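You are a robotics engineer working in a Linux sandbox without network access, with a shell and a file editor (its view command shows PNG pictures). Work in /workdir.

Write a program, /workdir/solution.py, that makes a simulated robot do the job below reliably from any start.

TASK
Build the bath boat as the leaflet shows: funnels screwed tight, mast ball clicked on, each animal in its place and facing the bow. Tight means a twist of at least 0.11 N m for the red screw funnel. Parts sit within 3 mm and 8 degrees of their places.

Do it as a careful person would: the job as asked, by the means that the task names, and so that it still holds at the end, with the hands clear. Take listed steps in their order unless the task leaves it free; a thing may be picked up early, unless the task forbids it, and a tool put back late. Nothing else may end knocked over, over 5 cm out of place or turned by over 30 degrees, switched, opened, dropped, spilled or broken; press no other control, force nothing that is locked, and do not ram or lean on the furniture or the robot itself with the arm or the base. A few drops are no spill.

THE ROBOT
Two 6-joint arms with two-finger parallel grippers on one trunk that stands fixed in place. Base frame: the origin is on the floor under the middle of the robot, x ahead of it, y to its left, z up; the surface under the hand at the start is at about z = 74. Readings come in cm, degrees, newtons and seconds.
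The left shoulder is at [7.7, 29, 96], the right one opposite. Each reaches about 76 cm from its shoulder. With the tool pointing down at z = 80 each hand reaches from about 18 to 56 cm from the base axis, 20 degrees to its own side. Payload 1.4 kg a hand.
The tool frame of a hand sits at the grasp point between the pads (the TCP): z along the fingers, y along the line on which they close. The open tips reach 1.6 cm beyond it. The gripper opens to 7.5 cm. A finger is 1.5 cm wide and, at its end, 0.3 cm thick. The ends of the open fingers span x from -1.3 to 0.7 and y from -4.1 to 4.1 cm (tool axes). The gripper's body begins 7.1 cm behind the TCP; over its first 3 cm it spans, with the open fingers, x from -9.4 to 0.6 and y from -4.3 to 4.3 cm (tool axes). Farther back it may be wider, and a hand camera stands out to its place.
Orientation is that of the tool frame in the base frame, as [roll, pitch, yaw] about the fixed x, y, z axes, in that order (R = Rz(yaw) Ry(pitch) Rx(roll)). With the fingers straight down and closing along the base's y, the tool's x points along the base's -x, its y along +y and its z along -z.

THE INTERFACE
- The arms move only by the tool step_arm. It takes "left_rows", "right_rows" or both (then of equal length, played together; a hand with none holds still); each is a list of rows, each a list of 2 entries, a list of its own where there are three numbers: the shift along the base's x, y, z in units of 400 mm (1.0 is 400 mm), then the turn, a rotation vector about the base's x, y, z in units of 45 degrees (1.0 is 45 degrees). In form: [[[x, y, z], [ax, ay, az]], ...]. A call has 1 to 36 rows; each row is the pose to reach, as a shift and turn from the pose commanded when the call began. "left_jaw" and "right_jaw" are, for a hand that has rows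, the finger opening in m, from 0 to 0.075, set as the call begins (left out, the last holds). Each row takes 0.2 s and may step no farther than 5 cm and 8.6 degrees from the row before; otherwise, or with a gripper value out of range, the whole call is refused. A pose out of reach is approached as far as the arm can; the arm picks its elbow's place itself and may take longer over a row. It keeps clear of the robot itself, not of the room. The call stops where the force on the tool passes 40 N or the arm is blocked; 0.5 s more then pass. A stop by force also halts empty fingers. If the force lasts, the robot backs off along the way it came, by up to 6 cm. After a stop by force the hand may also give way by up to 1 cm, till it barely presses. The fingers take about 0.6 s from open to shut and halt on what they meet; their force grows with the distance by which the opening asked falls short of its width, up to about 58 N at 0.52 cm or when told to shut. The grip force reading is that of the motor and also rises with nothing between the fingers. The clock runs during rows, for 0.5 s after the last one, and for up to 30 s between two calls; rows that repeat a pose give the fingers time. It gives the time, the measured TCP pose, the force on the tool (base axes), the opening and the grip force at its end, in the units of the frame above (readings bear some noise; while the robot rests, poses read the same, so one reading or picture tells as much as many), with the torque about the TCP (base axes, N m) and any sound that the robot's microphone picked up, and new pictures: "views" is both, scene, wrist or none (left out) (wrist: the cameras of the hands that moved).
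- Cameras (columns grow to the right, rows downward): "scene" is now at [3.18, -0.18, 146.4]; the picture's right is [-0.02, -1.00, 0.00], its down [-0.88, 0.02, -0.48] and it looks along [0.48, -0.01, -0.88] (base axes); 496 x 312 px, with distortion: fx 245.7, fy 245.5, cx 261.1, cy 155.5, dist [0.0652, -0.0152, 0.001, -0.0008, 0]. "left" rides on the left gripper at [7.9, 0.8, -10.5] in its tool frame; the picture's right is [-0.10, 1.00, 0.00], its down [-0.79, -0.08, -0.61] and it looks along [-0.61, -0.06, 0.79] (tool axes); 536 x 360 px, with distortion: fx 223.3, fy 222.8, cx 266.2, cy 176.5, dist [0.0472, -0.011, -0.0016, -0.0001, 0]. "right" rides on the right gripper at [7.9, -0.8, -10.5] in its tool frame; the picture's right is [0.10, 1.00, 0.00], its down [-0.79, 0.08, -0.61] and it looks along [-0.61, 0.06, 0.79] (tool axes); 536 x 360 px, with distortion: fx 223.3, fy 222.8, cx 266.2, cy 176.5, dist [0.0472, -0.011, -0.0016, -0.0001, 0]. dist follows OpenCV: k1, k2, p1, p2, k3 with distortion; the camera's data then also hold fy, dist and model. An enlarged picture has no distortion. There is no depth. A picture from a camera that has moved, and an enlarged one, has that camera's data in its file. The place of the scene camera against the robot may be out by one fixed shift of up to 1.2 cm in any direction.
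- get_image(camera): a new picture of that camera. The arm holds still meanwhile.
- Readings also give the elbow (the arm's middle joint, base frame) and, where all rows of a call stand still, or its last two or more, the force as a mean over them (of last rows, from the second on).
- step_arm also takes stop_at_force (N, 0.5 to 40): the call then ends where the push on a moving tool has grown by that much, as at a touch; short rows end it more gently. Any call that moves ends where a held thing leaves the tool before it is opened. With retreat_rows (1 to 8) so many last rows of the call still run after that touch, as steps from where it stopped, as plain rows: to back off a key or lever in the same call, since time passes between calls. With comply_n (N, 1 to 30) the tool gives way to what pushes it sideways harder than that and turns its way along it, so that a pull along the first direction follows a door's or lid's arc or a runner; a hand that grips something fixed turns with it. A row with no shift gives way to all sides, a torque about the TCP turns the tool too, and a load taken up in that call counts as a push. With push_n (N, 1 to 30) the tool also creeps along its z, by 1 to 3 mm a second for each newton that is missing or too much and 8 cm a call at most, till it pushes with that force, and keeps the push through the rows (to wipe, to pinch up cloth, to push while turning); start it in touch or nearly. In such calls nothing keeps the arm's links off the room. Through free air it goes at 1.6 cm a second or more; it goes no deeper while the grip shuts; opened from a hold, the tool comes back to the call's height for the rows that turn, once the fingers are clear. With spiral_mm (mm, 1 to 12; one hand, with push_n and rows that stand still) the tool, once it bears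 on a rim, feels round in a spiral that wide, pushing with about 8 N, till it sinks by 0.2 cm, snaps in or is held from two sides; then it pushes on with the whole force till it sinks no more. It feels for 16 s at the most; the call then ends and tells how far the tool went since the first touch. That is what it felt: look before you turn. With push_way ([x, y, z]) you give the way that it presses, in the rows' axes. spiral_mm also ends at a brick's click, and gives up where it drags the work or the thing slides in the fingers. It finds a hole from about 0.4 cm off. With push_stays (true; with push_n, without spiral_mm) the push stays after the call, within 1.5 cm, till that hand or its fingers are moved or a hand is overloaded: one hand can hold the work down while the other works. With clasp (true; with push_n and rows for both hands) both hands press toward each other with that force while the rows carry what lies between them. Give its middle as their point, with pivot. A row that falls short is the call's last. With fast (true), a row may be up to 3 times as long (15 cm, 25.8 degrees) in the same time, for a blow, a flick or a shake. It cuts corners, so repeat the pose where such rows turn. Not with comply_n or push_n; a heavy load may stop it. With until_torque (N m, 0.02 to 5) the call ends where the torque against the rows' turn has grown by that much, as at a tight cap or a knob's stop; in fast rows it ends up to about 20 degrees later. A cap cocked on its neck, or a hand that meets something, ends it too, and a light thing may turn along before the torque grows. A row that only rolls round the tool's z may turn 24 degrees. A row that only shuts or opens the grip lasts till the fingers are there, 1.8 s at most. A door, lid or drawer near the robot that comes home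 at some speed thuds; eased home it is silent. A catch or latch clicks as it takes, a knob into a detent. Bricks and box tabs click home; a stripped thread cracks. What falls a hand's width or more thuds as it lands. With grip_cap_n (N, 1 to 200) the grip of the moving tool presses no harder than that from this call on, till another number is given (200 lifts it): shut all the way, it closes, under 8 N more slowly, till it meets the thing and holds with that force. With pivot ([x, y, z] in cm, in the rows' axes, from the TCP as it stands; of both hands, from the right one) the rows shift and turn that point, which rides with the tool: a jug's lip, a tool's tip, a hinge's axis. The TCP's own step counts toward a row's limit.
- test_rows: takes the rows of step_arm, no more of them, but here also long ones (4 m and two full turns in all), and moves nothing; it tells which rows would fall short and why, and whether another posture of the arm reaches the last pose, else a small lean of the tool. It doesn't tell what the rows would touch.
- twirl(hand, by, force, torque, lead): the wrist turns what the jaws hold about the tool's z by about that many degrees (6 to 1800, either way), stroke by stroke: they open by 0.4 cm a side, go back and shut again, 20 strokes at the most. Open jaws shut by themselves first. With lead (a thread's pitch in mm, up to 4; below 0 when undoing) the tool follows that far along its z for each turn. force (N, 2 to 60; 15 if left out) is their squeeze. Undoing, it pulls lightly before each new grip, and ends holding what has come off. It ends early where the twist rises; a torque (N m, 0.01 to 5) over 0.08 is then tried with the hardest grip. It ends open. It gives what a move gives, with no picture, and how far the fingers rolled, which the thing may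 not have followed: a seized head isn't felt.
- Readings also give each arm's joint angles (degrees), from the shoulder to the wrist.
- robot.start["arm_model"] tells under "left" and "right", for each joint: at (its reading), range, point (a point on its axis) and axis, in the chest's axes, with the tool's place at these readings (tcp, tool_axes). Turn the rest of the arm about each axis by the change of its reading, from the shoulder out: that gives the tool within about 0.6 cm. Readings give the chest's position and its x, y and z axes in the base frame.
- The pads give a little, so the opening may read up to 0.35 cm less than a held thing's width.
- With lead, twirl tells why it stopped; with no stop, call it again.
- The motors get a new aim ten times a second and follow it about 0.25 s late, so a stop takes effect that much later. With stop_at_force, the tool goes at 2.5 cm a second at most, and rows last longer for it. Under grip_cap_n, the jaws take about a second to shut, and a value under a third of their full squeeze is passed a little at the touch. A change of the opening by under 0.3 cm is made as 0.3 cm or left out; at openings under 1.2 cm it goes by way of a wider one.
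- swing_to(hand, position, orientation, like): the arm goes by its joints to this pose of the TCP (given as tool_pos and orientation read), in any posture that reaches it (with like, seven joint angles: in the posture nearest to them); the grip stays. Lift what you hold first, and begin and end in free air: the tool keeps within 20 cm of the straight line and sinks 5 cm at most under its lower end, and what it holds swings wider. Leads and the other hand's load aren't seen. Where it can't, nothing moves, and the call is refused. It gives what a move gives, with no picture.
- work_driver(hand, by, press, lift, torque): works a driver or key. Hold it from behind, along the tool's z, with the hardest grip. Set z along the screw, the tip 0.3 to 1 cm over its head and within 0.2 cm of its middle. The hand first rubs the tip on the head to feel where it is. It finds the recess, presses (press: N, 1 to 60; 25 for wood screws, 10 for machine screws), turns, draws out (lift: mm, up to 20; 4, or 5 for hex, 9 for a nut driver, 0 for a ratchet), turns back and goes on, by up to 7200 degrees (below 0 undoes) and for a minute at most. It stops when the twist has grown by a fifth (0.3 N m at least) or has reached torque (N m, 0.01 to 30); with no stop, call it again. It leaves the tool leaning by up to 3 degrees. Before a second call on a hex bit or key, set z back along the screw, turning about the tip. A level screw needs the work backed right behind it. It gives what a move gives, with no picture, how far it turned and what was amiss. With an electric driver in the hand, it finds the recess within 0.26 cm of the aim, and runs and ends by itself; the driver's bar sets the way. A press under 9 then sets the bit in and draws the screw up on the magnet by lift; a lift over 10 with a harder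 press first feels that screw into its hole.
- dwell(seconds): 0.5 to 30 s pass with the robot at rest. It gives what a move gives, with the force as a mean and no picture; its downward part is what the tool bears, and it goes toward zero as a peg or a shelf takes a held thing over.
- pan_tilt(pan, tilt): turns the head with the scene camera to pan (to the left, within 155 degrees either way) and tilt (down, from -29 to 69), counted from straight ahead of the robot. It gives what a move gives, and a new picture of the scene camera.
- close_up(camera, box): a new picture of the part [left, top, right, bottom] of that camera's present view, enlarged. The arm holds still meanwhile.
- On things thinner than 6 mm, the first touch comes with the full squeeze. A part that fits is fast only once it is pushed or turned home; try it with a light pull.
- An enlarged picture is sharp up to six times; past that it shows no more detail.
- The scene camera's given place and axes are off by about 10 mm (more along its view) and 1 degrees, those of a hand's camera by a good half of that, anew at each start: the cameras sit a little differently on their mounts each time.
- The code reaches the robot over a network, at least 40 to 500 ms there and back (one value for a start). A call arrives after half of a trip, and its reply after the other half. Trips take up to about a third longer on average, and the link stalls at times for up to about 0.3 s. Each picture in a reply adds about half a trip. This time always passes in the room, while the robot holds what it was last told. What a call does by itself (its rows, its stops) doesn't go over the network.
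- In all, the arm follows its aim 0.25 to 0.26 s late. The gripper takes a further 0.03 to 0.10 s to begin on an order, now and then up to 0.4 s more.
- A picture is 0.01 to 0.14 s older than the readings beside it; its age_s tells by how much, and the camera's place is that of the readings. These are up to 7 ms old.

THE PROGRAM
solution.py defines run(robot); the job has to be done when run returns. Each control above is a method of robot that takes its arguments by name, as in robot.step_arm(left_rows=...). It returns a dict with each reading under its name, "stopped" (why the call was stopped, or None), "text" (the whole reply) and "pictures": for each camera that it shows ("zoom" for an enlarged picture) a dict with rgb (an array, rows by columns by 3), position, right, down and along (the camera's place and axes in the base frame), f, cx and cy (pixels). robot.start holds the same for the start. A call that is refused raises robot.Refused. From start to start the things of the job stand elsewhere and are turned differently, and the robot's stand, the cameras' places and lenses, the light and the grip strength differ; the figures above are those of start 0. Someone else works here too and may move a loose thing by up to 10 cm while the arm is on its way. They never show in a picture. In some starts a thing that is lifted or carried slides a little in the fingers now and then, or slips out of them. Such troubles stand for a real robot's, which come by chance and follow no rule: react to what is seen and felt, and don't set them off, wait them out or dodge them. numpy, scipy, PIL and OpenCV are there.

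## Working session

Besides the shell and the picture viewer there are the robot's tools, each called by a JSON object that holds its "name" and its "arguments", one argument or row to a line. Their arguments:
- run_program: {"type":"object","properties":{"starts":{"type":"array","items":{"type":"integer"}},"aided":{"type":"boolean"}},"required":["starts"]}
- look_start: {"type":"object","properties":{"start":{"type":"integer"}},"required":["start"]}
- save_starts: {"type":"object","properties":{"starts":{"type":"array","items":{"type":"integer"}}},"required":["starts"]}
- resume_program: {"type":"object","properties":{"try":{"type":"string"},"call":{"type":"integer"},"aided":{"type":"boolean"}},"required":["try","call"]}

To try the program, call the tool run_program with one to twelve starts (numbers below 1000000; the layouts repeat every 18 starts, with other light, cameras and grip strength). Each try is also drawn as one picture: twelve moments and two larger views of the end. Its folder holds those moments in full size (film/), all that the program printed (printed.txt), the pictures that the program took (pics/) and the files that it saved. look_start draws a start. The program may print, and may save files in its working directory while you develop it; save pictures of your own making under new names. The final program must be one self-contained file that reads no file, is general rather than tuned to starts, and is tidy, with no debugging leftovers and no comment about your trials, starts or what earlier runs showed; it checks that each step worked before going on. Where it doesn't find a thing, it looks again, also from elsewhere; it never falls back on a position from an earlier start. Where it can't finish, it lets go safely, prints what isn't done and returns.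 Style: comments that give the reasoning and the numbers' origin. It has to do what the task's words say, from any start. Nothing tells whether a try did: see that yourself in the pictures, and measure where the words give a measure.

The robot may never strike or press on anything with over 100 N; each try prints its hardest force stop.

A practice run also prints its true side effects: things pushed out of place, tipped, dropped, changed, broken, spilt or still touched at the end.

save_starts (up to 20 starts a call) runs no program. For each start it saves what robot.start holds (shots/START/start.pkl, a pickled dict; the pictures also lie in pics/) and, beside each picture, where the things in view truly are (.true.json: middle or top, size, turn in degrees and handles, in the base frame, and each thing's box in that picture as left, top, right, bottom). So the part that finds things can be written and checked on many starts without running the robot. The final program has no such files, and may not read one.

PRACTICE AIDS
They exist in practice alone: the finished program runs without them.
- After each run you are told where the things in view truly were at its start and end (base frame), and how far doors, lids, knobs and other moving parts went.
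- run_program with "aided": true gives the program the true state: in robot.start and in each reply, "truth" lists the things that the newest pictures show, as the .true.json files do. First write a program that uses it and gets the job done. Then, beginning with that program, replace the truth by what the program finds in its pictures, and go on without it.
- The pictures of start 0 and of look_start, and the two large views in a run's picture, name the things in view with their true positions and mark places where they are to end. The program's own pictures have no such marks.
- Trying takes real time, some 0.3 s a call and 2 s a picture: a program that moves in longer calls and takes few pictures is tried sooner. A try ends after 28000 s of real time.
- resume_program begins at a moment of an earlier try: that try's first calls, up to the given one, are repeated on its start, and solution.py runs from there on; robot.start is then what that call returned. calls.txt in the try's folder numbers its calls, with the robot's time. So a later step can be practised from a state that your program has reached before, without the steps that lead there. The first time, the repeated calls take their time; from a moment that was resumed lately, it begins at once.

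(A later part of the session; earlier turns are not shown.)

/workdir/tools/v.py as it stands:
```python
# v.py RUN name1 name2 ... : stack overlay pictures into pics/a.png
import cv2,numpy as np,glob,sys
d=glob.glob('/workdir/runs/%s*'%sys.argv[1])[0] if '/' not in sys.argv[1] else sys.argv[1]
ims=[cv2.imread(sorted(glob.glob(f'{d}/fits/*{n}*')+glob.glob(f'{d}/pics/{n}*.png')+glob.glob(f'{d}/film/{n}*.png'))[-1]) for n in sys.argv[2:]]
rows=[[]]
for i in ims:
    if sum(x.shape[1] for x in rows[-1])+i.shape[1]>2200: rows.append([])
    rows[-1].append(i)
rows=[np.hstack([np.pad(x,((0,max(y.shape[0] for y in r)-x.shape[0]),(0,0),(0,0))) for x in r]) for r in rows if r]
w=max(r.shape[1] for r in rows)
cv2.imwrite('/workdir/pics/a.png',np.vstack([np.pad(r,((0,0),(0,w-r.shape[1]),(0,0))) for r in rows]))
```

View /workdir/runs/043_start243/film.png

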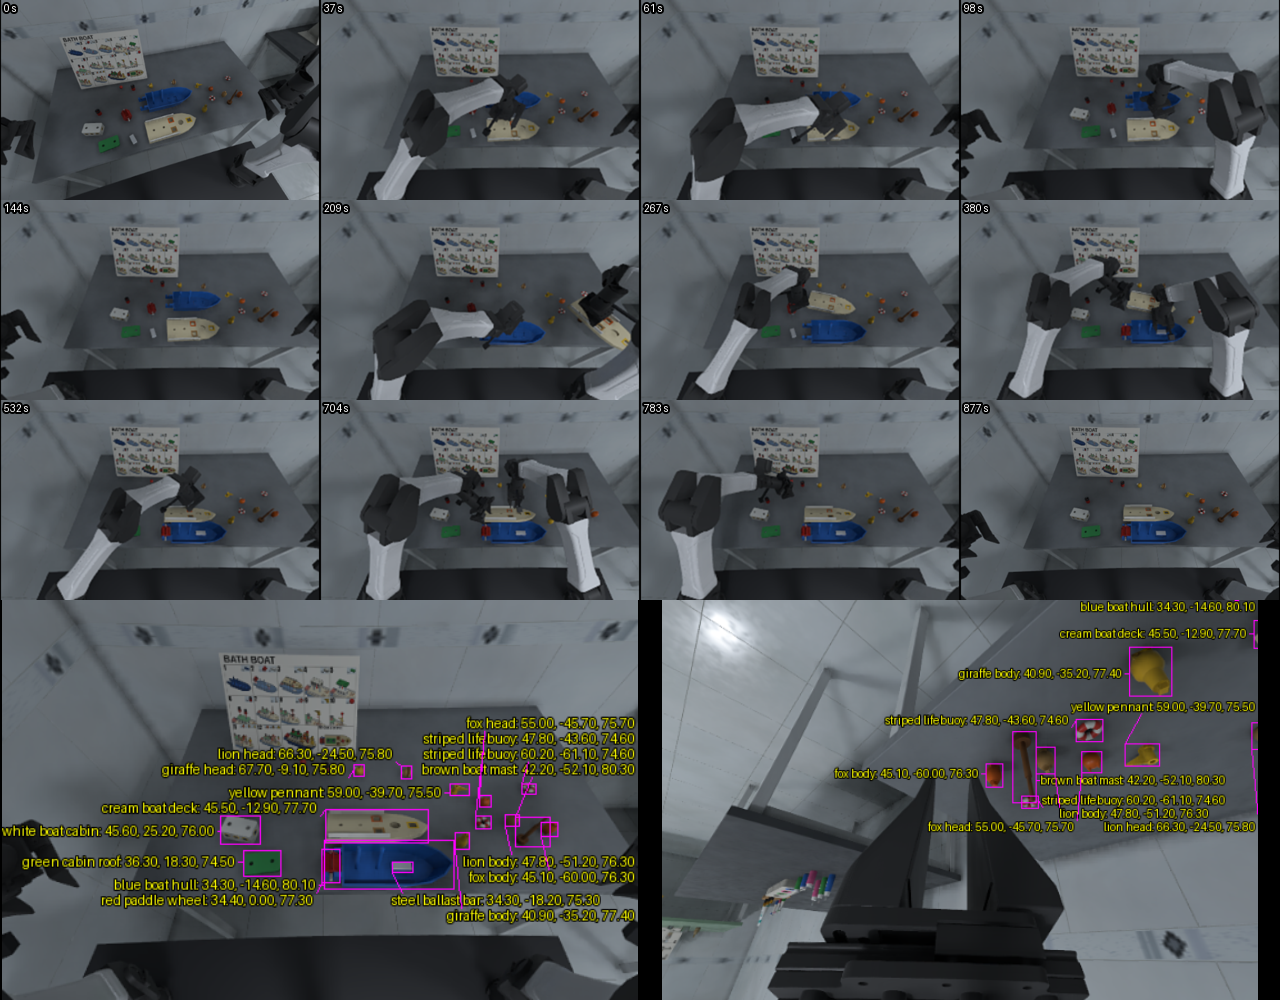

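```bash
cd /workdir; grep -n -E "" runs/043_start243/log.txt | sed -n '/===== .* deck/,+26p' | cut -c1-220; tail -8 runs/043_start243/log.txt | cut -c1-220; python tools/v.py runs/043_start243 $(ls runs/043_start243/pics | grep -E "^(47[0-9]|48[0-9])_.*png" | sed 's/.png//' | tr '\n' ' '); ls runs/043_start243/pics | grep -E "^(47[0-9]|48[0-9])_.*png"| tr '\n' ' '; sed -n 1,128p src/42_eyes.py
```

```text
89: 276  405 ===== 4 deck
90: 282  414 refind deck 0.89 [-0.03 -0.01 -0.  ] [-0.  0. -0.] 0.01
91: 285  420 come down deck [0.08 0.04 0.07]
92: 286  422 grip deck right 0.16 tilt 0.01 miss [0.06 0.07 0.07] width 0.45 0.46 [ 26.  64.  41.  79.  -0. -51.]
93: 289  423 load deck 0.87 [ 0.   -0.   -0.04] [-0.1 -0.  -0. ]
94: 291  427   STOPPED stopped in row 9 (right hand): the held thing left the tool; the commanded pose is now the measured one
95: 291  427 TROUBLE the right arm stopped short (stopped in row 9 (right hand): the held thing left the tool; the commanded pose is now the measured one)
96: 296  437 survey []  MISSING ['deck']
97: 296  437 survey []  MISSING ['deck']
98: 297  437 lost deck [ 43.11 -14.02  88.23] y-97.1 l0.5 [array([ 45.37, -12.37,  74.  ])]
99: 300  446 inspect deck [ 45.37 -12.37  74.  ] 0.29 [ 43.45 -13.69  74.  ] y-90.5 l0.0
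100: 300  446 observer right -5.67 [ -4.  30.  67.  77. -31. -75.]
101: 306  454 inspect2 deck 0.36 [ 43.63 -13.59  74.7 ] y-90.2 l8.6 [-0.01 -0.15  0.99]
102: 306  454 inspect2 deck 0.13 [ 44.46 -12.64  71.08] y-154.6 l87.1 [0.98 0.19 0.05]
103: 306  454 inspect2 deck 0.10 [44.66 -9.65 70.78] y161.9 l80.5 [ 0.96 -0.24  0.17]
104: 306  454 inspect2 deck 0.21 [ 44.14 -13.19  74.09] y73.7 l164.2 [ 0.2  -0.18 -0.96]
105: 306  454 inspect2 deck 0.35 [ 43.89 -11.69  76.25] y95.1 l158.9 [ 0.33 -0.15 -0.93]
106: 306  454 inspect2 deck 0.71 [ 44.29 -12.57  77.7 ] y-90.1 l164.6 [-0.01  0.27 -0.96]
107: 306  454 inspect2 deck 0.31 [ 44.54 -10.49  75.23] y82.4 l174.3 [ 0.06 -0.08 -1.  ]
108: 306  454 inspect2 deck 0.46 [ 43.38 -14.    75.07] y-93.7 l160.2 [-0.21  0.26 -0.94]
109: 306  454 inspect2 deck 0.53 [ 44.74 -10.35  73.53] y-91.8 l160.4 [ 0.02 -0.33 -0.94]
110: 306  454 inspect2 deck 0.60 [ 44.46 -11.14  74.44] y-92.1 l168.1 [ 0.03 -0.2  -0.98]
111: 306  454 inspect2 deck 0.58 [ 44.5  -11.12  74.28] y-92.3 l167.2 [ 0.04 -0.22 -0.97]
112: 307  454 TROUBLE the deck is out of reach
113: 311  471 survey []  MISSING ['deck']
114: 311  471 survey []  MISSING ['deck']
115: 312  471 lost deck [ 44.29 -12.57  77.7 ] y-90.1 l164.6 [array([ 45.44, -12.34,  74.  ])]
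 475  840 inspect2 deck 0.45 [44.37 -9.76 77.44] y88.7 l162.7 [ 0.05 -0.29 -0.95]
 475  840 inspect2 deck 0.33 [44.73 -8.96 78.21] y88.6 l154.4 [ 0.09 -0.42 -0.9 ]
 482  864 refind deck 0.81 [-0.23 -0.06  0.01] [-0.2 -0.5 -0.2] 25.94
 485  870 come down deck [-0.52 -0.37 -1.13]
 486  872 come down deck [-0.48 -0.29 -1.11]
 486  872 TROUBLE the fingers don't get round the deck
 486  872 FAILED the fingers don't get round the deck
 487  877 end, real 848 s
471_zoom.png 474_right.png 475_zoom.png 476_left.png 478_zoom.png 479_zoom.png 480_zoom.png 483_zoom.png 484_zoom.png 485_zoom.png 488_zoom.png class Eye:
    """One of the three cameras; frame is where it truly is."""

    def __init__(self, robot, name, frame, data):
        self.robot, self.name, self.frame = robot, name, frame
        self.balance = colour_balance(data['rgb'])
        self.lens = Picture(data, frame, self.balance)
        self.k1, self.k2 = data['dist'][:2] if data.get('dist') is not None else (0, 0)

    def whole(self):
        return Picture(self.robot.get_image(camera=self.name)['pictures'][self.name], self.frame, self.balance)

    def zoom(self, points, margin=0.5):
        """An enlarged picture of the points and of margin (cm) around them."""
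        lens = self.lens
        X = apply(inverse(self.frame.T), points)
        ideal = np.clip(lens.pixels(X) - lens.centre, -1.5 * lens.f, 1.5 * lens.f)
        r2 = np.sum(ideal ** 2, 1, keepdims=True) / lens.f ** 2
        pixels = np.clip(lens.centre + ideal * (1 + self.k1 * r2 + self.k2 * r2 ** 2), 0, lens.size)
        pad = margin * lens.f / max(np.median(X[:, 2]), 5)
        low, high = pixels.min(0) - pad, pixels.max(0) + pad
        size = lens.size * np.clip(((high - low) / lens.size).max(), 1 / 6, 1)   # sharp up to six times
        corner = np.clip((low + high - size) / 2, 0, lens.size - size)
        box = [round(float(v), 1) for v in (*corner, *(corner + size))]
        return Picture(self.robot.close_up(camera=self.name, box=box)['pictures']['zoom'], self.frame, self.balance)


class Part(Frame):
    """A part of the boat. known: its place has been seen. done: it sits on the boat."""

    def __init__(self, name, kind):
        super().__init__(np.eye(4), shape=kind.shape)
        self.name, self.kind, self.known, self.done = name, kind, False, False
        self.support = self.home = None   # what it goes on, and its seat there
        self.slack = False   # a funnel that is on its thread, but not yet tight
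        self.share = 0.0   # how well the head last saw its colours where it stands

    def attach(self, parent):
        self.local, self.parent = self.T if parent is None else inverse(parent.T) @ self.T, parent

    def points(self):
        return apply(self.T, self.kind.points)

    def doubt(self):
        """It is to be looked for anew, with less trust in what is seen here from afar."""
        self.attach(None)
        self.known = False
        self.kind.doubted.append(self.T[:2, 3].copy())


def on_table(shift, turn):
    """The doubt of something that stands flat on the table."""
    return spread((shift, shift, 0.01), (0.05, 0.05, turn))


def colour_share(picture, thing, others):
    """How much of what should be seen of the thing has its colours and stands out from the ground."""
    outline = picture.project(apply(thing.T, thing.shape.vertices))
    axes = np.linspace(np.maximum(outline.min(0) - 4, 0), np.minimum(outline.max(0) + 4, picture.size - 1), 28).T
    grid = np.stack(np.meshgrid(*axes), -1).reshape(-1, 2)
    index, depth, paint, owner = cast(picture, [thing] + [other for other in others if other is not thing], grid)
    paints = nearest_paint(len(grid), index, depth, np.where(owner == 0, paint, PAINT['any']))
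    ground = paints == PAINT['table']
    seen = ~ground & (paints != PAINT['any'])
    if seen.sum() < 8:
        return 0.0
    features = colour_features(picture.colours(grid[None])[0])
    match = paint_match(features[seen], paints[seen])
    if ground.sum() > 8:
        match *= np.clip(np.linalg.norm(features[seen] - np.median(features[ground], 0), axis=1) / 0.15, 0, 1)
    return float(match.mean())


def standing(T):
    return lean_of(T) < 20


def recognise(picture, part, others, radius, turn=180, camera_doubts=None, starts=None):
    """Seeks a loose part within radius (cm) and turn (degrees) of where it is thought to be, or
    of each of the starts. Leaves it at the best place and gives that place's merit, 0 to 1."""
    kind = part.kind
    step = 5 if kind.radius > 10 else 10 if kind.radius > 2.7 else 20
    best, results, tried = (0.0, {part: part.local}), [], []
    for part.local in starts or [part.local]:
        half = min(turn, kind.symmetry / 2 if standing(part.T) else 180)
        yaws = np.arange(-half, half + 1, step) if half > ROUND / 2 else [0]
        results += seek(picture, part, others, radius, yaws, max(0.12, kind.radius / 35))
    for score, T in sorted(results, key=lambda result: -result[0]):
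        if len(tried) == (8 if starts else 3) or tried and score < 0.75 * tried[0][0]:
            break
        if all(length(difference(T @ same, other)[3:]) > math.radians(2 * step)
               for _, other in tried for same in kind.turns):
            tried.append((score, T))
            part.local, reach = T, max(0.25, kind.radius / 18)
            doubt = on_table(1, 0.01 if kind.symmetry == ROUND else 10)
            if not standing(T):
                doubt = about_point(spread((1, 1, 0.1), (6, 6, 10)), -T[:3, :3] @ kind.middle)
            doubts = {part: doubt, **(camera_doubts or {})}
            fit = Fit(doubts, [([picture], [part], others)], (reach, reach / 2.5), 90)
            support, count = fit.support(part)
            merit = support * min(1, count / 30) * math.sqrt(colour_share(picture, part, others))
            merit *= 1 if standing(T) else 0.9   # some look the same either way up
            best = max(best, (merit, {frame: frame.local for frame in doubts}), key=lambda entry: entry[0])
            fit.undo()
    for frame, local in best[1].items():
        frame.local = local
    return best[0]


def square_up(picture, part, others):
    """From above, only the faint edges of its square peg tell how an animal's body is turned.
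    They stand out from the grain once the steps are summed along each edge."""
    start, shape, scores = part.local, part.shape, {}
    straight = shape.sharp & (np.linalg.norm(np.diff(shape.vertices[shape.edges], axis=1)[:, 0], axis=1) > 0.6)
    shifts = np.stack(np.meshgrid(*[np.arange(-4, 5)] * 2), -1).reshape(-1, 1, 2)
    for yaw in range(-45, 45, 3):
        part.local = start @ upright(0, 0, 0, yaw)
        outline = Outline(picture, part, [part] + [other for other in others if other is not part])
        members = outline.edge[:, None] == np.flatnonzero(straight)
        a, b = [np.log(picture.colours(outline.found + shifts + side * outline.normal).sum(-1) + 24)
                for side in (1.5, -1.5)]
        counts = members.sum(0)
        scores[yaw] = (np.tanh(np.abs((a - b) @ members) / (counts + 3) / 0.15) @ counts).max() / (counts.sum() + 40)
    part.local = start @ upright(0, 0, 0, max(scores, key=scores.get))


def visible(lens, camera, points, things):
    """Which of the points a camera would see from that pose."""
```

View /workdir/pics/a.png

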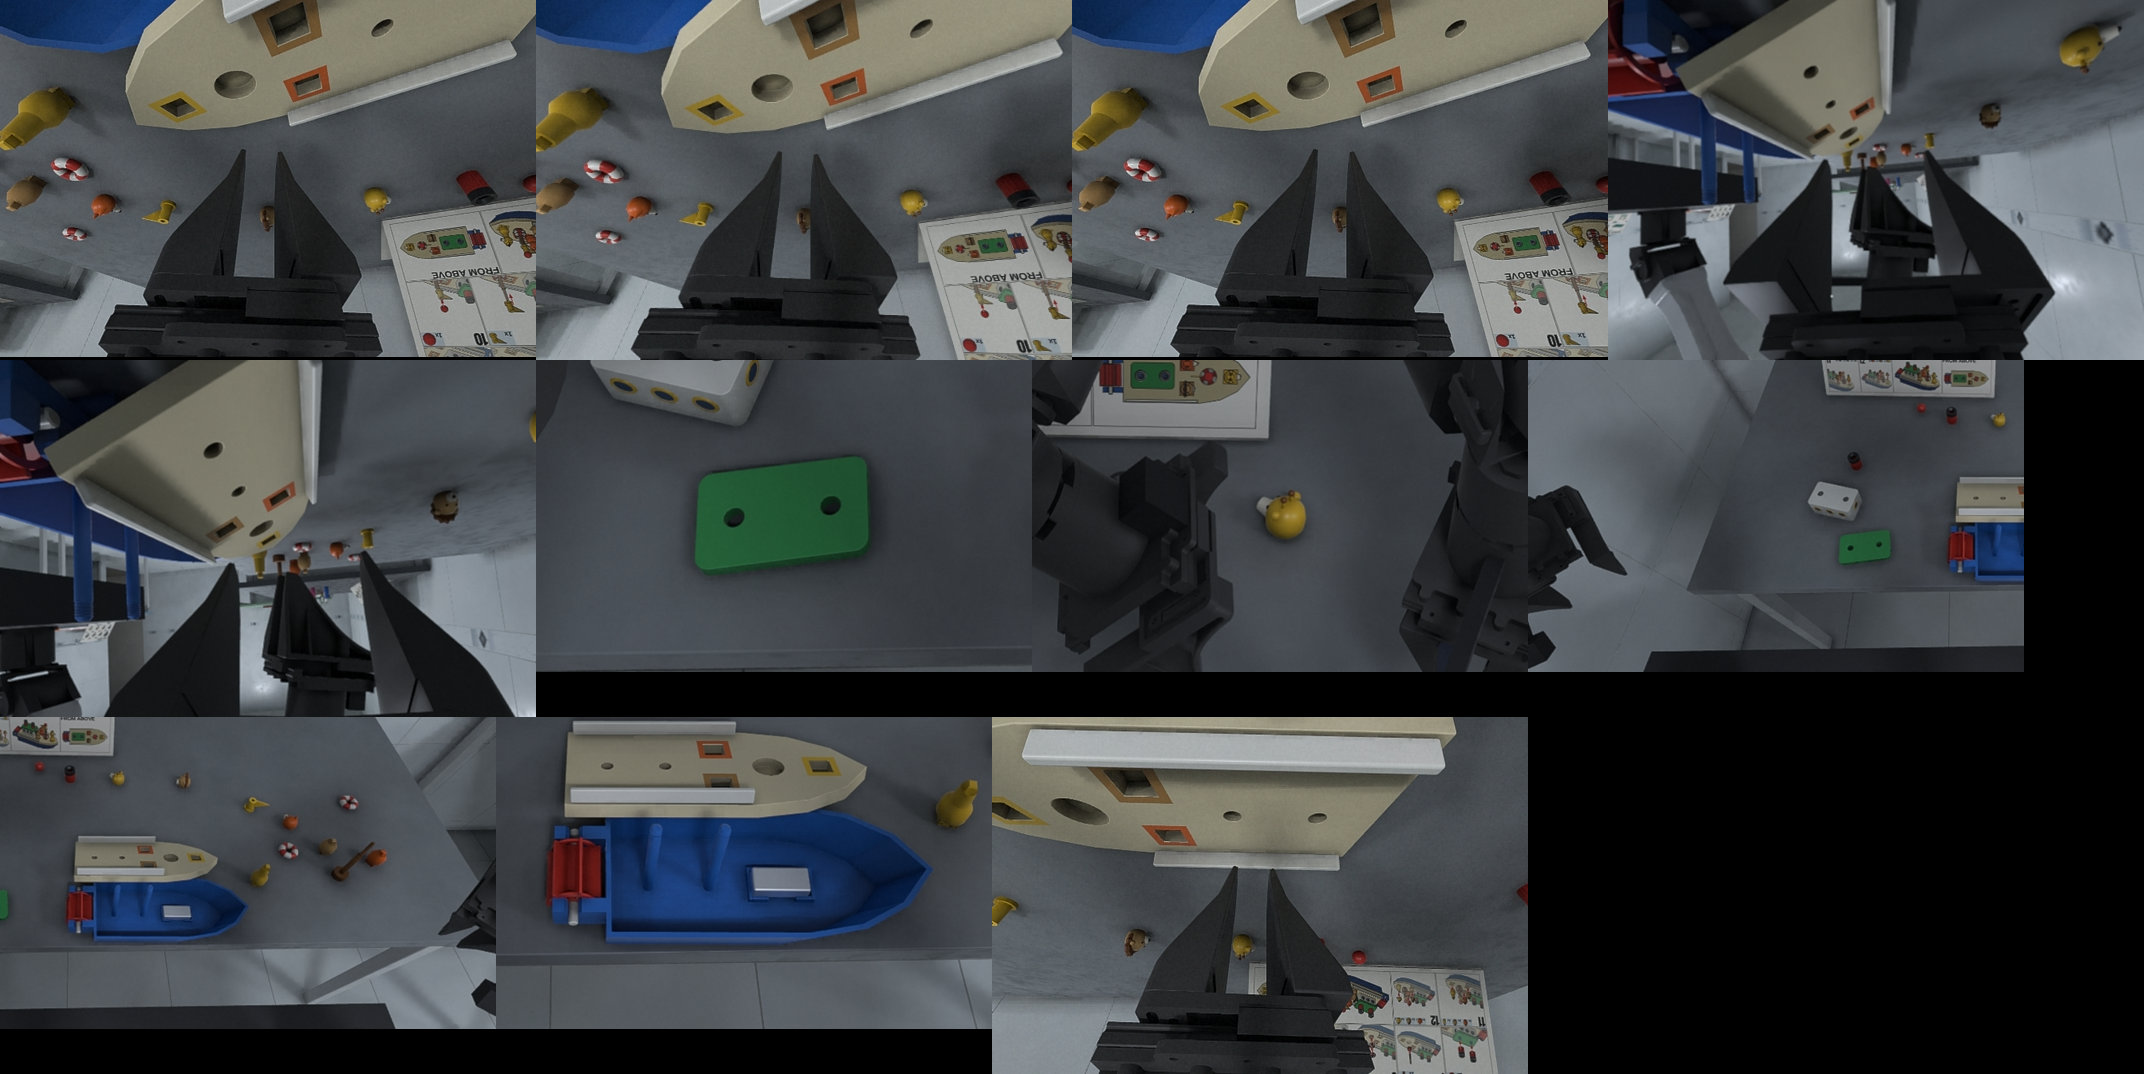

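```bash
cd /workdir; cat tools/replay.py tools/t65.py tools/at.sh; for s in 241 240; do echo; sed -n '/===== .* ballast/,/===== .* deck/p' runs/043_start$s/log.txt | grep -E "grip|try|measure|TROUBLE|down|confirm" | cut -c1-175 | head -42; done
```

```text
# offline replay of one vision step from snaps.pkl:  B,args,kw=bench(run,snap)
import os; os.environ['OFFLINE']='1'
from lib import *
import lib
from picmap import picmap
QUIET=[False]
class Fake:
    def __init__(s,d,start,n): s.m=picmap(d); s.start=start; s.n=n; s.t=0
    def pic(s,key):
        s.n+=1; f=s.m[s.n]; data=json.load(open(f+'.json')); data['rgb']=cv2.imread(f+'.png')[...,::-1]; return {'pictures':{key:data}}
    def get_image(s,camera): return s.pic(camera)
    def close_up(s,camera,box): return s.pic('zoom')
def snaps(d):
    out=[]
    with open(d+'/snaps.pkl','rb') as f:
        while True:
            try: out.append(pickle.load(f))
            except EOFError: return out
CACHE={}
def bench(d,st):
    if d not in CACHE:
        ck=pickle.load(open(sorted(glob.glob(d+'/ck*.pkl'))[0],'rb')); r=Fake(d,ck['start'],0); B=Builder(r); B.head=Eye(r,'scene',Frame(ck['headT']),ck['head']); B.all=list(B.parts); CACHE[d]=B
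    B=CACHE[d]; B.robot.n=st['n']; lib.ROBOT[0]=B.robot; st=pickle.loads(pickle.dumps(st))
    B.parts=[]
    for s in st['parts']: B.parts.append(next(p for p in B.all if p.name==s['name'] and p not in B.parts))
    fr=lambda f:None if f is None else B.parts[f[1]] if f[0]=='part' else B.arms[f[1]].hand
    B.__dict__.update(st['B']); B.head.frame.local=st['headT']; B.observer=None if st.get('observer') is None else B.arms[st['observer']]
    for a,s in zip(B.arms,st['arms']): a.camera.local=s.pop('camera'); a.held=fr(s.pop('held')); a.__dict__.update(s); a.update_frames()
    for p,s in zip(B.parts,st['parts']): p.parent=fr(s.pop('parent')); p.support=fr(s.pop('support',None)); p.__dict__.update(s)
    args=[B.arms[x[1]] if x[0]=='arm' else B.parts[x[1]] if x[0]=='part' else Seat(None if x[1] is None else B.parts[x[1]],*x[2:]) if x[0]=='seat' else x[1] for x in st['args']]
    return B,args,st['kw']
def name_of(st):
    for x in st['args']:
        if x[0]=='part': return st['parts'][x[1]]['name']
    if st['args']:
        h=st['arms'][st['args'][0][1]]['held']; return h and st['parts'][h[1]]['name']
src=open('/workdir/src/dev.py').read()
exec(src[src.index('ROBOT=[None]'):src.index('def check(b)')],vars(lib)); lib.LOG[0]=sys.stdout
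os.makedirs('/workdir/off',exist_ok=True); os.chdir('/workdir/off')
def quiet(): lib.LOG[0]=open(os.devnull,'w'); lib.overlay=lambda *a:None
from replay import *
quiet()
d='/workdir/runs/040_start102'
m=picmap(d); ims=[]
for st in snaps(d):
    if st['n']>1300 and st['what'] in('refind',) and name_of(st)=='fox head':
        im=cv2.imread(m[st['n']+1]+'.png'); im=(255*(im/255)**.7).astype(np.uint8)
        B,args,kw=bench(d,st); arm,p=args
        try: B.refind(arm,p)
        except Trouble as e: print(e)
        B.robot.n=st['n']; pic=arm.eye.zoom(p.points(),2) if 0 else None
        print(st['n'],'up',p.T[2,:3].round(2),'lean',round(lean_of(p.T)),'low',(p.points()[:,2].min()-TABLE).round(2), 'mid',apply(p.T,p.kind.middle).round(2))
        h,w=im.shape[:2]; im=cv2.resize(im,(int(w*330/h),330)); ims.append(cv2.putText(im,str(st['n']),(5,20),0,.7,(255,255,255),2))
w=min(i.shape[1] for i in ims); ims=[i[:,:w] for i in ims]
while len(ims)%4: ims.append(ims[0]*0)
cv2.imwrite('/workdir/pics/a.png',np.vstack([np.hstack(ims[i:i+4]) for i in range(0,len(ims),4)]))
#!/bin/bash
# at.sh RUN_startK FROM TO : log lines between two call numbers
awk -v a=$2 -v b=$3 '$1+0>=a && $1+0<=b' /workdir/runs/$1/log.txt | grep -v "${4:- load \| attempt \|CHECKP\|survey \[\]  MISSING \[\]}" | sed "s/ drift .*//; s/ \+/ /g; s/'//g" | cut -c1-150

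 235  388 come down ballast [ 0.15 -0.01  0.08]
 236  390 grip ballast left 2.42 tilt 0.01 miss [0.15 0.   0.08] width 2.20 2.17 [-1. 39. 92. 53. -1. -2.]
 248  410 measure ballast [-0.21 -0.03  1.38] 1.79 -0.18 ['0.68', '0.65'] drift [ 0.33  0.31 -0.18] [0.1  0.24 0.25]
 253  416 measure ballast [0.03 0.02 1.54] 0.16 -0.04 ['0.71', '0.64'] drift [ 0.4   0.3  -0.19] [0.12 0.28 0.21]
 254  420 try ballast 0 [0.19 0.14 0.81] 0.54 -0.07 entry 0.80 aside [0. 0.] [0. 0.]
 258  420 measure ballast [0.18 0.22 0.78] 0.37 0.46 ['0.75', '0.65'] drift [ 0.5   0.37 -0.2 ] [0.11 0.31 0.18]
 259  425 try ballast 1 [-0.08 -0.1   0.67] 0.33 -0.15 entry 0.80 aside [-0.05 -0.07] [-0.  0.]
 263  425 measure ballast [-0.09 -0.12  0.73] 1.27 -0.98 ['0.74', '0.72'] drift [ 0.3   0.22 -0.16] [-0.    0.34  0.01]
 264  430 try ballast 2 [0.08 0.17 0.76] 1.02 -0.05 entry 0.80 aside [-0.03 -0.03] [ 0. -0.]
 268  430 measure ballast [0.1  0.19 0.79] 1.42 0.20 ['0.78', '0.74'] drift [ 0.32  0.17 -0.13] [-0.    0.24 -0.02]
 269  435 try ballast 3 [ 0.06 -0.05  0.82] 0.46 0.03 entry 0.80 aside [-0.06 -0.09] [0.02 0.02]
 273  435 measure ballast [ 0.06 -0.07  0.79] 0.80 0.13 ['0.75', '0.72'] drift [ 0.3   0.15 -0.15] [ 0.    0.2  -0.05]
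 274  440 try ballast 4 [-0.17  0.01  0.78] 0.16 0.05 entry 0.80 aside [-0.07 -0.06] [-0.04 -0.01]
 278  440 measure ballast [-0.14  0.02  0.77] 0.43 0.11 ['0.75', '0.74'] drift [ 0.3   0.14 -0.15] [-0.01  0.22 -0.06]
 279  445 try ballast 5 [-0.07 -0.22  0.76] 0.62 0.01 entry 0.80 aside [-0.04 -0.07] [ 0.04 -0.03]
 283  445 measure ballast [-0.06 -0.23  0.77] 0.57 -0.08 ['0.74', '0.70'] drift [ 0.28  0.14 -0.14] [-0.01  0.24 -0.07]
 284  450 try ballast 6 [-0.08 -0.16  0.77] 0.44 -0.18 entry 0.80 aside [-0.01 -0.01] [-0.02  0.06]
 288  450 measure ballast [-0.07 -0.16  0.78] 0.31 -0.03 ['0.75', '0.69'] drift [ 0.3   0.14 -0.13] [-0.    0.21 -0.06]
 289  455 try ballast 7 [-0.07 -0.23  0.76] 0.51 -0.13 entry 0.80 aside [0.01 0.05] [-0.03 -0.06]
 293  455 measure ballast [-0.07 -0.25  0.78] 0.65 -0.25 ['0.73', '0.71'] drift [ 0.29  0.16 -0.12] [-0.01  0.2  -0.09]
 294  460 try ballast 8 [0.26 0.33 0.83] 0.82 0.13 entry 0.80 aside [0.02 0.11] [0.07 0.03]
 298  460 measure ballast [0.23 0.34 0.77] 1.31 0.26 ['0.76', '0.72'] drift [ 0.3   0.16 -0.16] [-0.01  0.2  -0.12]
 299  465 try ballast 9 [0.05 0.15 0.77] 0.29 0.19 entry 0.80 aside [-0.03  0.02] [-0.07  0.03]
 303  465 measure ballast [0.07 0.17 0.74] 0.40 0.90 ['0.66', '0.68'] drift [ 0.31  0.2  -0.19] [-0.02  0.1  -0.14]
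 304  471 try ballast 10 [ 0.02 -0.1   0.72] 0.24 -0.01 entry 0.80 aside [-0.07 -0.02] [ 0.04 -0.08]
 308  471 measure ballast [-0.01 -0.11  0.78] 0.30 -0.66 ['0.76', '0.72'] drift [ 0.31  0.17 -0.14] [-0.01  0.16 -0.14]
 309  476 try ballast 11 [0.12 0.19 0.78] 0.76 -0.06 entry 0.80 aside [-0.06 -0.01] [0.03 0.09]
 313  476 measure ballast [0.16 0.19 0.77] 0.53 0.16 ['0.76', '0.71'] drift [ 0.3   0.17 -0.15] [-0.01  0.14 -0.15]
 313  476 TROUBLE the ballast doesn't find its place
 331  516 confirm ballast [-0.01  0.21  0.  ] 0.02 0.18 0.93
 339  540 come down ballast [0.01 0.03 0.01]
 340  542 grip ballast left 2.73 tilt 0.02 miss [-0.02 -0.03  0.01] width 5.00 4.97 [  5.  32. 105.  47.  -1.  46.]
 352  563 measure ballast [-0.26  0.26  1.38] 1.37 1.11 ['0.97', '0.84'] drift [ 0.1   0.14 -0.21] [-0.08  0.1  -0.03]
 357  568 measure ballast [-0.05  0.01  1.08] 0.20 0.25 ['0.96', '0.80'] drift [ 0.14  0.12 -0.15] [-0.1   0.07 -0.04]
 358  573 try ballast 0 [-0.09 -0.12  0.34] 0.11 -0.06 entry 0.80 aside [0. 0.] [0. 0.]
 362  573 measure ballast [-0.07 -0.08  0.34] 0.48 0.32 ['0.97', '0.77'] drift [ 0.18  0.07 -0.15] [-0.12  0.07 -0.12]
 362  573 down ballast [-0.07 -0.08  0.34] 0.48 0.32
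 368  579 confirm ballast [-0.08 -0.08  0.03] 0.37 0.07 0.97

 249  386 come down ballast [-0.19 -0.05 -0.09]
 250  388 grip ballast left 2.71 tilt 0.00 miss [-0.2  -0.04 -0.09] width 5.00 4.97 [-13.  52.  65.  64.   0. -39.]
 262  408 measure ballast [-0.17  0.1   1.23] 0.59 -0.22 ['0.90', '0.71'] drift [-0.08  0.03 -0.15] [-0.06  0.12  0.02]
 267  412 measure ballast [-0.22  0.    1.51] 0.31 0.15 ['0.91', '0.71'] drift [-0.06  0.03 -0.09] [-0.09  0.1   0.01]
 272  416 measure ballast [0.05 0.12 1.51] 0.05 -0.11 ['0.91', '0.73'] drift [-0.04  0.05 -0.08] [-0.1   0.11  0.01]
 273  420 try ballast 0 [ 0.18 -0.03  0.88] 0.62 -0.01 entry 0.80 aside [0. 0.] [0. 0.]
 277  420 measure ballast [ 0.2  -0.04  0.86] 0.67 0.06 ['0.86', '0.66'] drift [-0.08 -0.02 -0.09] [-0.13  0.11 -0.06]
 278  423 try ballast 1 [0.2  0.13 0.87] 0.62 -0.14 entry 0.80 aside [-0.06  0.01] [-0.  0.]
 282  423 measure ballast [0.19 0.12 0.87] 0.73 -0.22 ['0.88', '0.70'] drift [-0.1  -0.04 -0.08] [-0.14  0.13 -0.1 ]
 283  428 try ballast 2 [-0.02 -0.21  0.85] 0.81 -0.41 entry 0.80 aside [-0.12 -0.02] [ 0. -0.]
 287  428 measure ballast [-0.02 -0.22  0.84] 1.15 -0.32 ['0.91', '0.61'] drift [-0.17 -0.04 -0.09] [-0.2   0.17 -0.15]
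 288  432 try ballast 3 [-0.06 -0.21  0.84] 0.92 -0.22 entry 0.80 aside [-0.11  0.04] [0.02 0.02]
 292  432 measure ballast [-0.07 -0.23  0.84] 1.16 -0.29 ['0.91', '0.65'] drift [-0.2  -0.   -0.08] [-0.21  0.17 -0.15]
 293  436 try ballast 4 [-0.17 -0.27  0.86] 1.11 -0.39 entry 0.80 aside [-0.09  0.12] [-0.04 -0.01]
 297  436 measure ballast [-0.19 -0.25  0.83] 1.05 -0.40 ['0.91', '0.62'] drift [-0.18  0.01 -0.11] [-0.22  0.14 -0.15]
 298  440 try ballast 5 [0.04 0.12 0.81] 0.49 -0.10 entry 0.80 aside [-0.04  0.19] [ 0.04 -0.03]
 302  440 measure ballast [0.04 0.15 0.87] 0.24 -0.17 ['0.91', '0.68'] drift [-0.13 -0.01 -0.06] [-0.21  0.13 -0.16]
 303  444 try ballast 6 [0.17 0.2  0.91] 0.53 0.03 entry 0.80 aside [-0.04  0.14] [-0.02  0.06]
 307  444 measure ballast [0.18 0.2  0.85] 0.67 -0.00 ['0.91', '0.65'] drift [-0.08  0.01 -0.11] [-0.17  0.11 -0.14]
 308  448 try ballast 7 [-0.02  0.1   0.84] 0.40 -0.20 entry 0.80 aside [-0.1   0.09] [-0.03 -0.06]
 312  448 measure ballast [-0.05  0.09  0.88] 0.44 -0.16 ['0.91', '0.67'] drift [-0.09 -0.01 -0.09] [-0.19  0.13 -0.17]
 313  452 try ballast 8 [0.07 0.19 0.84] 0.55 -0.16 entry 0.80 aside [-0.09  0.05] [0.07 0.03]
 317  452 measure ballast [0.08 0.2  0.86] 0.56 -0.16 ['0.91', '0.67'] drift [-0.08 -0.01 -0.07] [-0.2   0.11 -0.17]
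 318  456 try ballast 9 [-0.18 -0.19  0.88] 0.92 -0.27 entry 0.80 aside [-0.1 -0. ] [-0.07  0.03]
 322  456 measure ballast [-0.17 -0.25  0.9 ] 0.80 -0.15 ['0.94', '0.64'] drift [-0.19 -0.06 -0.06] [-0.25  0.16 -0.23]
 323  460 try ballast 10 [0.08 0.02 0.3 ] 0.24 0.06 entry 0.80 aside [-0.07  0.08] [ 0.04 -0.08]
 327  460 measure ballast [0.09 0.05 0.17] 0.28 -0.01 ['0.90', '0.66'] drift [-0.07 -0.02 -0.17] [-0.19  0.11 -0.2 ]
 327  460 down ballast [0.09 0.05 0.17] 0.28 -0.01
 333  465 confirm ballast [0.09 0.05 0.01] 0.76 0.43 0.94
```

```bash
cd /workdir; for s in 239 244; do echo; grep -B45 -A22 "get tight" runs/043_start$s/log.txt | head -70 | grep -E " turn |TROUBLE|grip|tighten|=====" | cut -c1-150; done; echo; tools/at.sh 043_start237 825 915 'stroke|attempt|share.*0\.[5-9]' | cut -c1-190 | head -50
```

```text
 847 1513 tighten -54 0.06 [ 0.  -0.1  0.5 -0.5 -0.2 -0.4]
 848 1515 tighten -57 0.04 [ 0.1  0.3  0.  -0.1 -0.  -0.2]
 849 1516 tighten -60 0.11 [ 0.1  0.3  0.  -0.1 -0.  -0.2]
 850 1517 tighten -63 0.05 [ 0.1  0.   0.4 -0.4 -0.  -0.5]
 851 1518 tighten -66 0.06 [ 0.1  0.   0.4 -0.5 -0.  -0.3]
 852 1519 tighten -69 0.06 [-0.  -0.1  0.5 -0.6 -0.2 -0.3]
 853 1520 tighten -72 0.08 [ 0.1  0.1  0.2 -0.3 -0.  -0.4]
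 854 1522 tighten -75 0.08 [ 0.1 -0.1  0.6 -0.7 -0.  -0.3]
 855 1523 tighten -78 0.06 [ 0.   0.   0.4 -0.6 -0.  -0.2]
 856 1524 tighten -81 0.11 [ 0.1 -0.1  0.5 -0.6  0.1 -0.4]
 857 1525 tighten -84 0.06 [ 0.1 -0.2  0.6 -0.8  0.1 -0.6]
 858 1526 tighten -87 0.03 [ 0.1 -0.2  0.6 -0.7  0.1 -0.2]
 863 1528 turn -86.59 twist 0.01 height 0.09 0.08 0.78 opening 2.24
 869 1544 tighten -3 0.07 [-0.   0.3 -0.1  0.3 -0.1 -0.3]
 870 1545 tighten -6 0.07 [-0.   0.3 -0.1  0.2 -0.2 -0.5]
 871 1546 tighten -9 0.04 [ 0.   0.3 -0.1  0.3 -0.2 -0.5]
 872 1548 tighten -12 0.05 [-0.   0.1  0.2 -0.  -0.2 -0.6]
 873 1549 tighten -15 0.09 [ 0.2  0.2  0.   0.1 -0.1 -0.2]
 874 1550 tighten -18 0.01 [ 0.2  0.2  0.2 -0.   0.  -0.4]
 875 1551 tighten -21 0.06 [ 0.2 -0.   0.4 -0.2  0.1 -0.6]
 876 1552 tighten -24 0.06 [ 0.2  0.1  0.3 -0.1  0.1 -0.4]
 877 1554 tighten -27 0.12 [ 0.2  0.4 -0.1  0.3  0.2 -0.4]
 878 1555 tighten -30 0.10 [ 0.3  0.1  0.3 -0.2  0.3 -0.4]
 879 1556 tighten -33 0.06 [ 0.3  0.3  0.1  0.   0.3 -0.3]
 880 1557 tighten -36 0.06 [ 0.3  0.2  0.3 -0.1  0.4 -0.5]
 881 1558 tighten -39 0.01 [ 0.3  0.2  0.3 -0.2  0.5 -0.2]
 882 1559 tighten -42 0.07 [ 0.2  0.3  0.2 -0.1  0.2 -0.3]
 883 1560 tighten -45 0.08 [ 0.1  0.2  0.1 -0.  -0.  -0.2]
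 884 1562 tighten -48 0.10 [ 0.1  0.1  0.3 -0.2  0.  -0.4]
 885 1563 tighten -51 0.05 [ 0.1  0.   0.4 -0.3 -0.  -0.4]
 886 1564 tighten -54 0.07 [ 0.1 -0.1  0.6 -0.5 -0.  -0.4]
 887 1565 tighten -57 0.11 [ 0.2 -0.1  0.6 -0.5  0.1 -0.6]
 888 1566 tighten -60 0.05 [ 0.   0.2  0.3 -0.2  0.  -0.2]
 889 1568 tighten -63 0.12 [ 0.   0.1  0.4 -0.4 -0.  -0.2]
 890 1569 tighten -66 0.08 [ 0.1  0.   0.5 -0.5  0.1 -0.3]
 891 1570 tighten -69 0.08 [ 0.1  0.2  0.1 -0.2  0.1 -0.1]
 892 1571 tighten -72 0.07 [ 0.2  0.3  0.1 -0.1  0.1 -0.4]
 893 1572 tighten -75 0.03 [ 0.2  0.   0.4 -0.4  0.2 -0.6]
 894 1574 tighten -78 0.07 [ 0.1  0.2  0.2 -0.3  0.2  0. ]
 895 1575 tighten -81 0.04 [ 0.2  0.   0.4 -0.4  0.2 -0.5]
 896 1576 tighten -84 0.02 [ 0.1  0.   0.4 -0.4  0.2 -0.1]
 897 1577 tighten -87 0.08 [ 0.1 -0.2  0.6 -0.6  0.1 -0.4]
 902 1578 turn -86.49 twist 0.06 height 0.03 0.02 0.79 opening 2.24
 902 1578 TROUBLE a funnel doesn't get tight
 916 1613 grip funnel left 0.99 tilt 0.51 miss [ 0.02 -0.04 -0.09] width 2.40 2.38 [-23.  22.  88.  71.  -0. -62.]
 923 1626 turn -54.70 twist -0.05 height 0.12 0.04 0.80 opening 2.28
 929 1643 tighten -3 0.06 [ 0.   0.4 -0.5  0.4 -0.1 -0. ]
 930 1644 tighten -6 -0.04 [ 0.2  0.3 -0.2  0.1  0.   0. ]
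 931 1646 tighten -9 0.18 [ 0.2  0.5 -0.4  0.3  0.2 -0.3]
 932 1647 tighten -12 0.23 [ 0.2  0.2 -0.   0.   0.2 -1.1]
 933 1648 tighten -15 0.31 [ 0.3  0.1  0.1 -0.1  0.3 -1.7]
 934 1649 tighten -18 0.40 [ 0.2  0.1  0.1 -0.   0.2 -1.8]
 938 1660 ===== 9 mast
 949 1682 grip mast right 0.00 tilt 0.04 miss [ 0.01  0.01 -0.06] width 1.00 0.89 [ 13.  23. 103.  58.  -0.   1.]

 877 1750 tighten -54 0.09 [ 0.1  0.2 -0.3  0.3 -0.1 -0.3]
 878 1752 tighten -57 0.05 [ 0.1  0.  -0.   0.  -0.  -0.5]
 879 1753 tighten -60 0.09 [ 0.1  0.1 -0.2  0.2 -0.1 -0.3]
 880 1754 tighten -63 0.10 [ 0.   0.1 -0.1  0.1 -0.2 -0.5]
 881 1756 tighten -66 0.02 [ 0.   0.  -0.   0.  -0.2 -0.5]
 882 1757 tighten -69 0.03 [ 0.  -0.   0.1 -0.1 -0.2 -0.4]
 883 1758 tighten -72 0.06 [-0.   0.1 -0.1  0.1 -0.3 -0.2]
 884 1760 tighten -75 0.09 [-0.   0.  -0.  -0.  -0.3 -0.4]
 885 1761 tighten -78 0.09 [ 0.   0.2 -0.2  0.2 -0.2 -0.5]
 886 1763 tighten -81 0.07 [-0.   0.1 -0.1 -0.  -0.2 -0.4]
 887 1764 tighten -84 0.07 [ 0.  -0.2  0.3 -0.3 -0.1 -0.5]
 888 1765 tighten -87 0.01 [-0.1 -0.  -0.  -0.1 -0.2 -0.2]
 893 1767 turn -86.75 twist 0.02 height 0.08 0.08 0.77 opening 2.26
 899 1785 tighten -3 0.10 [ 0.2  0.2  0.1  0.1 -0.3 -0.4]
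 900 1786 tighten -6 0.05 [ 0.   0.   0.3 -0.1 -0.4 -0.6]
 901 1787 tighten -9 0.11 [ 0.  -0.   0.4 -0.2 -0.5 -0.5]
 902 1789 tighten -12 0.08 [ 0.2  0.1  0.2 -0.1 -0.4 -0.1]
 903 1790 tighten -15 0.06 [ 0.1  0.2  0.2 -0.2 -0.4 -0.2]
 904 1792 tighten -18 0.07 [ 0.   0.2  0.2 -0.1 -0.3 -0.3]
 905 1793 tighten -21 0.08 [ 0.1  0.   0.4 -0.3 -0.4 -0.5]
 906 1794 tighten -24 0.08 [ 0.2 -0.1  0.5 -0.4 -0.3 -0.6]
 907 1796 tighten -27 0.11 [ 0.2  0.1  0.3 -0.3 -0.2 -0.3]
 908 1797 tighten -30 0.05 [ 0.2 -0.1  0.6 -0.6 -0.2 -0.7]
 909 1798 tighten -33 0.11 [ 0.1  0.   0.3 -0.4 -0.2 -0.4]
 910 1800 tighten -36 0.08 [ 0.2 -0.   0.5 -0.6 -0.1 -0.5]
 911 1801 tighten -39 0.10 [ 0.2  0.   0.4 -0.5 -0.  -0.8]
 912 1802 tighten -42 0.11 [ 0.2  0.3  0.1 -0.3  0.2 -0.2]
 913 1804 tighten -45 0.06 [ 0.2  0.2  0.2 -0.4  0.1 -0.2]
 914 1805 tighten -48 0.06 [ 0.2  0.1  0.3 -0.5  0.1 -0.5]
 915 1806 tighten -51 0.05 [ 0.1  0.3  0.1 -0.2  0.  -0.5]
 916 1808 tighten -54 0.08 [ 0.2  0.3  0.1 -0.3  0.1 -0.1]
 917 1809 tighten -57 0.02 [ 0.1  0.2  0.2 -0.4  0.1 -0.1]
 918 1811 tighten -60 0.10 [ 0.1  0.2  0.1 -0.4 -0.  -0.2]
 919 1812 tighten -63 0.09 [ 0.1  0.1  0.3 -0.5  0.  -0.5]
 920 1813 tighten -66 0.08 [ 0.2 -0.2  0.8 -1.   0.  -0.8]
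 921 1815 tighten -69 0.05 [ 0.1 -0.   0.5 -0.8 -0.  -0.4]
 922 1816 tighten -72 0.06 [ 0.1 -0.   0.5 -0.7  0.1 -0.4]
 923 1817 tighten -75 0.08 [ 0.1  0.2  0.1 -0.4 -0.  -0.3]
 924 1819 tighten -78 0.04 [ 0.1  0.   0.4 -0.7 -0.  -0.4]
 925 1820 tighten -81 0.06 [ 0.   0.2  0.1 -0.4 -0.  -0.3]
 926 1821 tighten -84 0.07 [ 0.1  0.1  0.3 -0.7  0.1 -0.3]
 927 1823 tighten -87 0.07 [ 0.   0.   0.4 -0.8 -0.1 -0.3]
 932 1824 turn -86.53 twist -0.03 height 0.03 0.02 0.78 opening 2.26
 932 1824 TROUBLE a funnel doesn't get tight
 945 1860 grip funnel left 1.02 tilt 0.21 miss [ 0.01 -0.01  0.07] width 2.40 2.38 [-29.  30.  77.  76.   3. -67.]
 952 1875 turn -62.85 twist -0.09 height 0.20 0.07 0.87 opening 2.26
 958 1893 tighten -3 0.14 [ 0.1  0.3 -0.1  0.3 -0.  -0.9]
 959 1894 tighten -6 0.24 [ 0.3  0.2  0.1  0.1  0.2 -1.3]
 960 1895 tighten -9 0.20 [ 0.3  0.4 -0.2  0.3  0.3 -1. ]
 961 1897 tighten -12 0.17 [ 0.4  0.1  0.3 -0.3  0.4 -1.1]
 962 1898 tighten -15 0.15 [ 0.4  0.7 -0.5  0.4  0.5 -0.4]
 963 1900 tighten -18 0.07 [ 0.3  0.4 -0.  -0.2  0.3 -0.1]
 964 1902 tighten -21 0.07 [ 0.2  0.3  0.1 -0.4  0.2  0.1]
 965 1903 tighten -24 0.15 [ 0.3  0.2  0.3 -0.5  0.2 -1. ]
 966 1904 tighten -27 0.33 [ 0.3  0.3  0.3 -0.4  0.2 -1.5]
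 967 1906 tighten -30 0.29 [ 0.5  0.6 -0.1 -0.1  0.4 -1.6]
 971 1917 ===== 9 mast

 831 1389 refind mast 0.90 [ 0.08 -0.01 0. ] [ 0. 0. -0.] 0.01
 834 1397 come down mast [-2.99 -1.13 -6.14]
 835 1399 come down mast [-0.42 -0.05 0.5 ]
 836 1401 come down mast [0.47 0.3 0.01]
 837 1404 come down mast [ 0.27 0.33 -0.13]
 838 1406 come down mast [0.33 0.2 0.1 ]
 839 1408 grip mast right 0.09 tilt 0.01 miss [-0.11 -0.37 0.1 ] width 1.00 0.00 [-19. 61. 36. 86. -0. 54.]
 840 1410 TROUBLE the fingers missed the mast
 844 1416 share mast 0.01 was 0.88
 844 1416 TROUBLE something has been moved
 846 1416 survey [] MISSING [mast]
 849 1416 survey [] mast 0.01 MISSING [mast]
 850 1416 lost mast [ 62.56 -38.68 74. ] y0.0 l0.0 [array([ 59.25, -43.75, 74. ]), array([ 60.5, -41. , 74. ]), array([ 61.75, -37.75, 74. ]), array([
 853 1424 inspect mast [ 61.75 -37.75 74. ] 0.58 [ 58.4 -44.99 75.57] y-115.3 l95.6
 853 1424 observer left inf None
 855 1424 inspect2 mast 0.89 [ 58.49 -44.57 75.73] y-96.4 l96.5 [-0.99 -0.04 -0.11]
 861 1438 refind mast 0.80 [ 0.19 -0.06 -0.19] [2.1 0.7 0.6] 94.90
 864 1444 come down mast [-0.02 0.02 -0.15]
 865 1446 grip mast right 8.20 tilt 25.37 miss [-0.05 0.07 -0.13] width 1.00 0.89 [ -8. 67. 38. 68. 23. 105.]
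 868 1448 load mast 0.97 [ 0.07 -0.04 0.03] [ 0.1 -0.4 0.4]
 868 1448 stopover mast [ 49.33 -42.83 74.36] y-150.0 l15.0 inf 7.58
 870 1458 observer left -6.06 [-64. 76. 19. 23. 2. -0.]
 876 1468 load mast 0.92 [-0.07 0.04 0.1 ] [-0.3 -0.6 -0.2]
 884 1478 confirm mast [-0.14 0.14 -0.34] 14.99 0.00 0.83
 889 1496 refind mast 0.87 [-0.16 -0.11 0. ] [-0. 0. -0.] 0.01
 892 1504 come down mast [0. 0.02 0.11]
 893 1506 grip mast right 0.01 tilt 0.01 miss [ 0. -0.02 0.11] width 1.00 0.89 [-15. 61. 37. 85. -0. -16.]
 896 1508 load mast 0.83 [0.01 0.01 0.02] [-0.1 0. -0.1]
 897 1508 boat 0.10 215
 897 1508 TROUBLE the boat has been moved
 899 1514 find boat 0.75 [-1.23 0.54 0. ] [-0. -0. -7.9]
 901 1514 survey [] MISSING []
 901 1514 survey [] MISSING []
 904 1522 observer left -4.17 [-29. -3. 122. 16. 29. 26.]
 910 1531 load mast 0.88 [ 0. -0. 0.01] [ 0. 0.1 -0.3]
 910 1531 measure mast [-0.15 0.05 1.94] 0.16 0.00 [0.88, 0.88, 0.57]
 915 1534 load mast 0.84 [-0. 0. 0.01] [ 0. -0. -0.4]
 915 1534 measure mast [ 0.01 -0.09 1.66] 0.24 0.00 [0.83, 0.86, 0.59]
```

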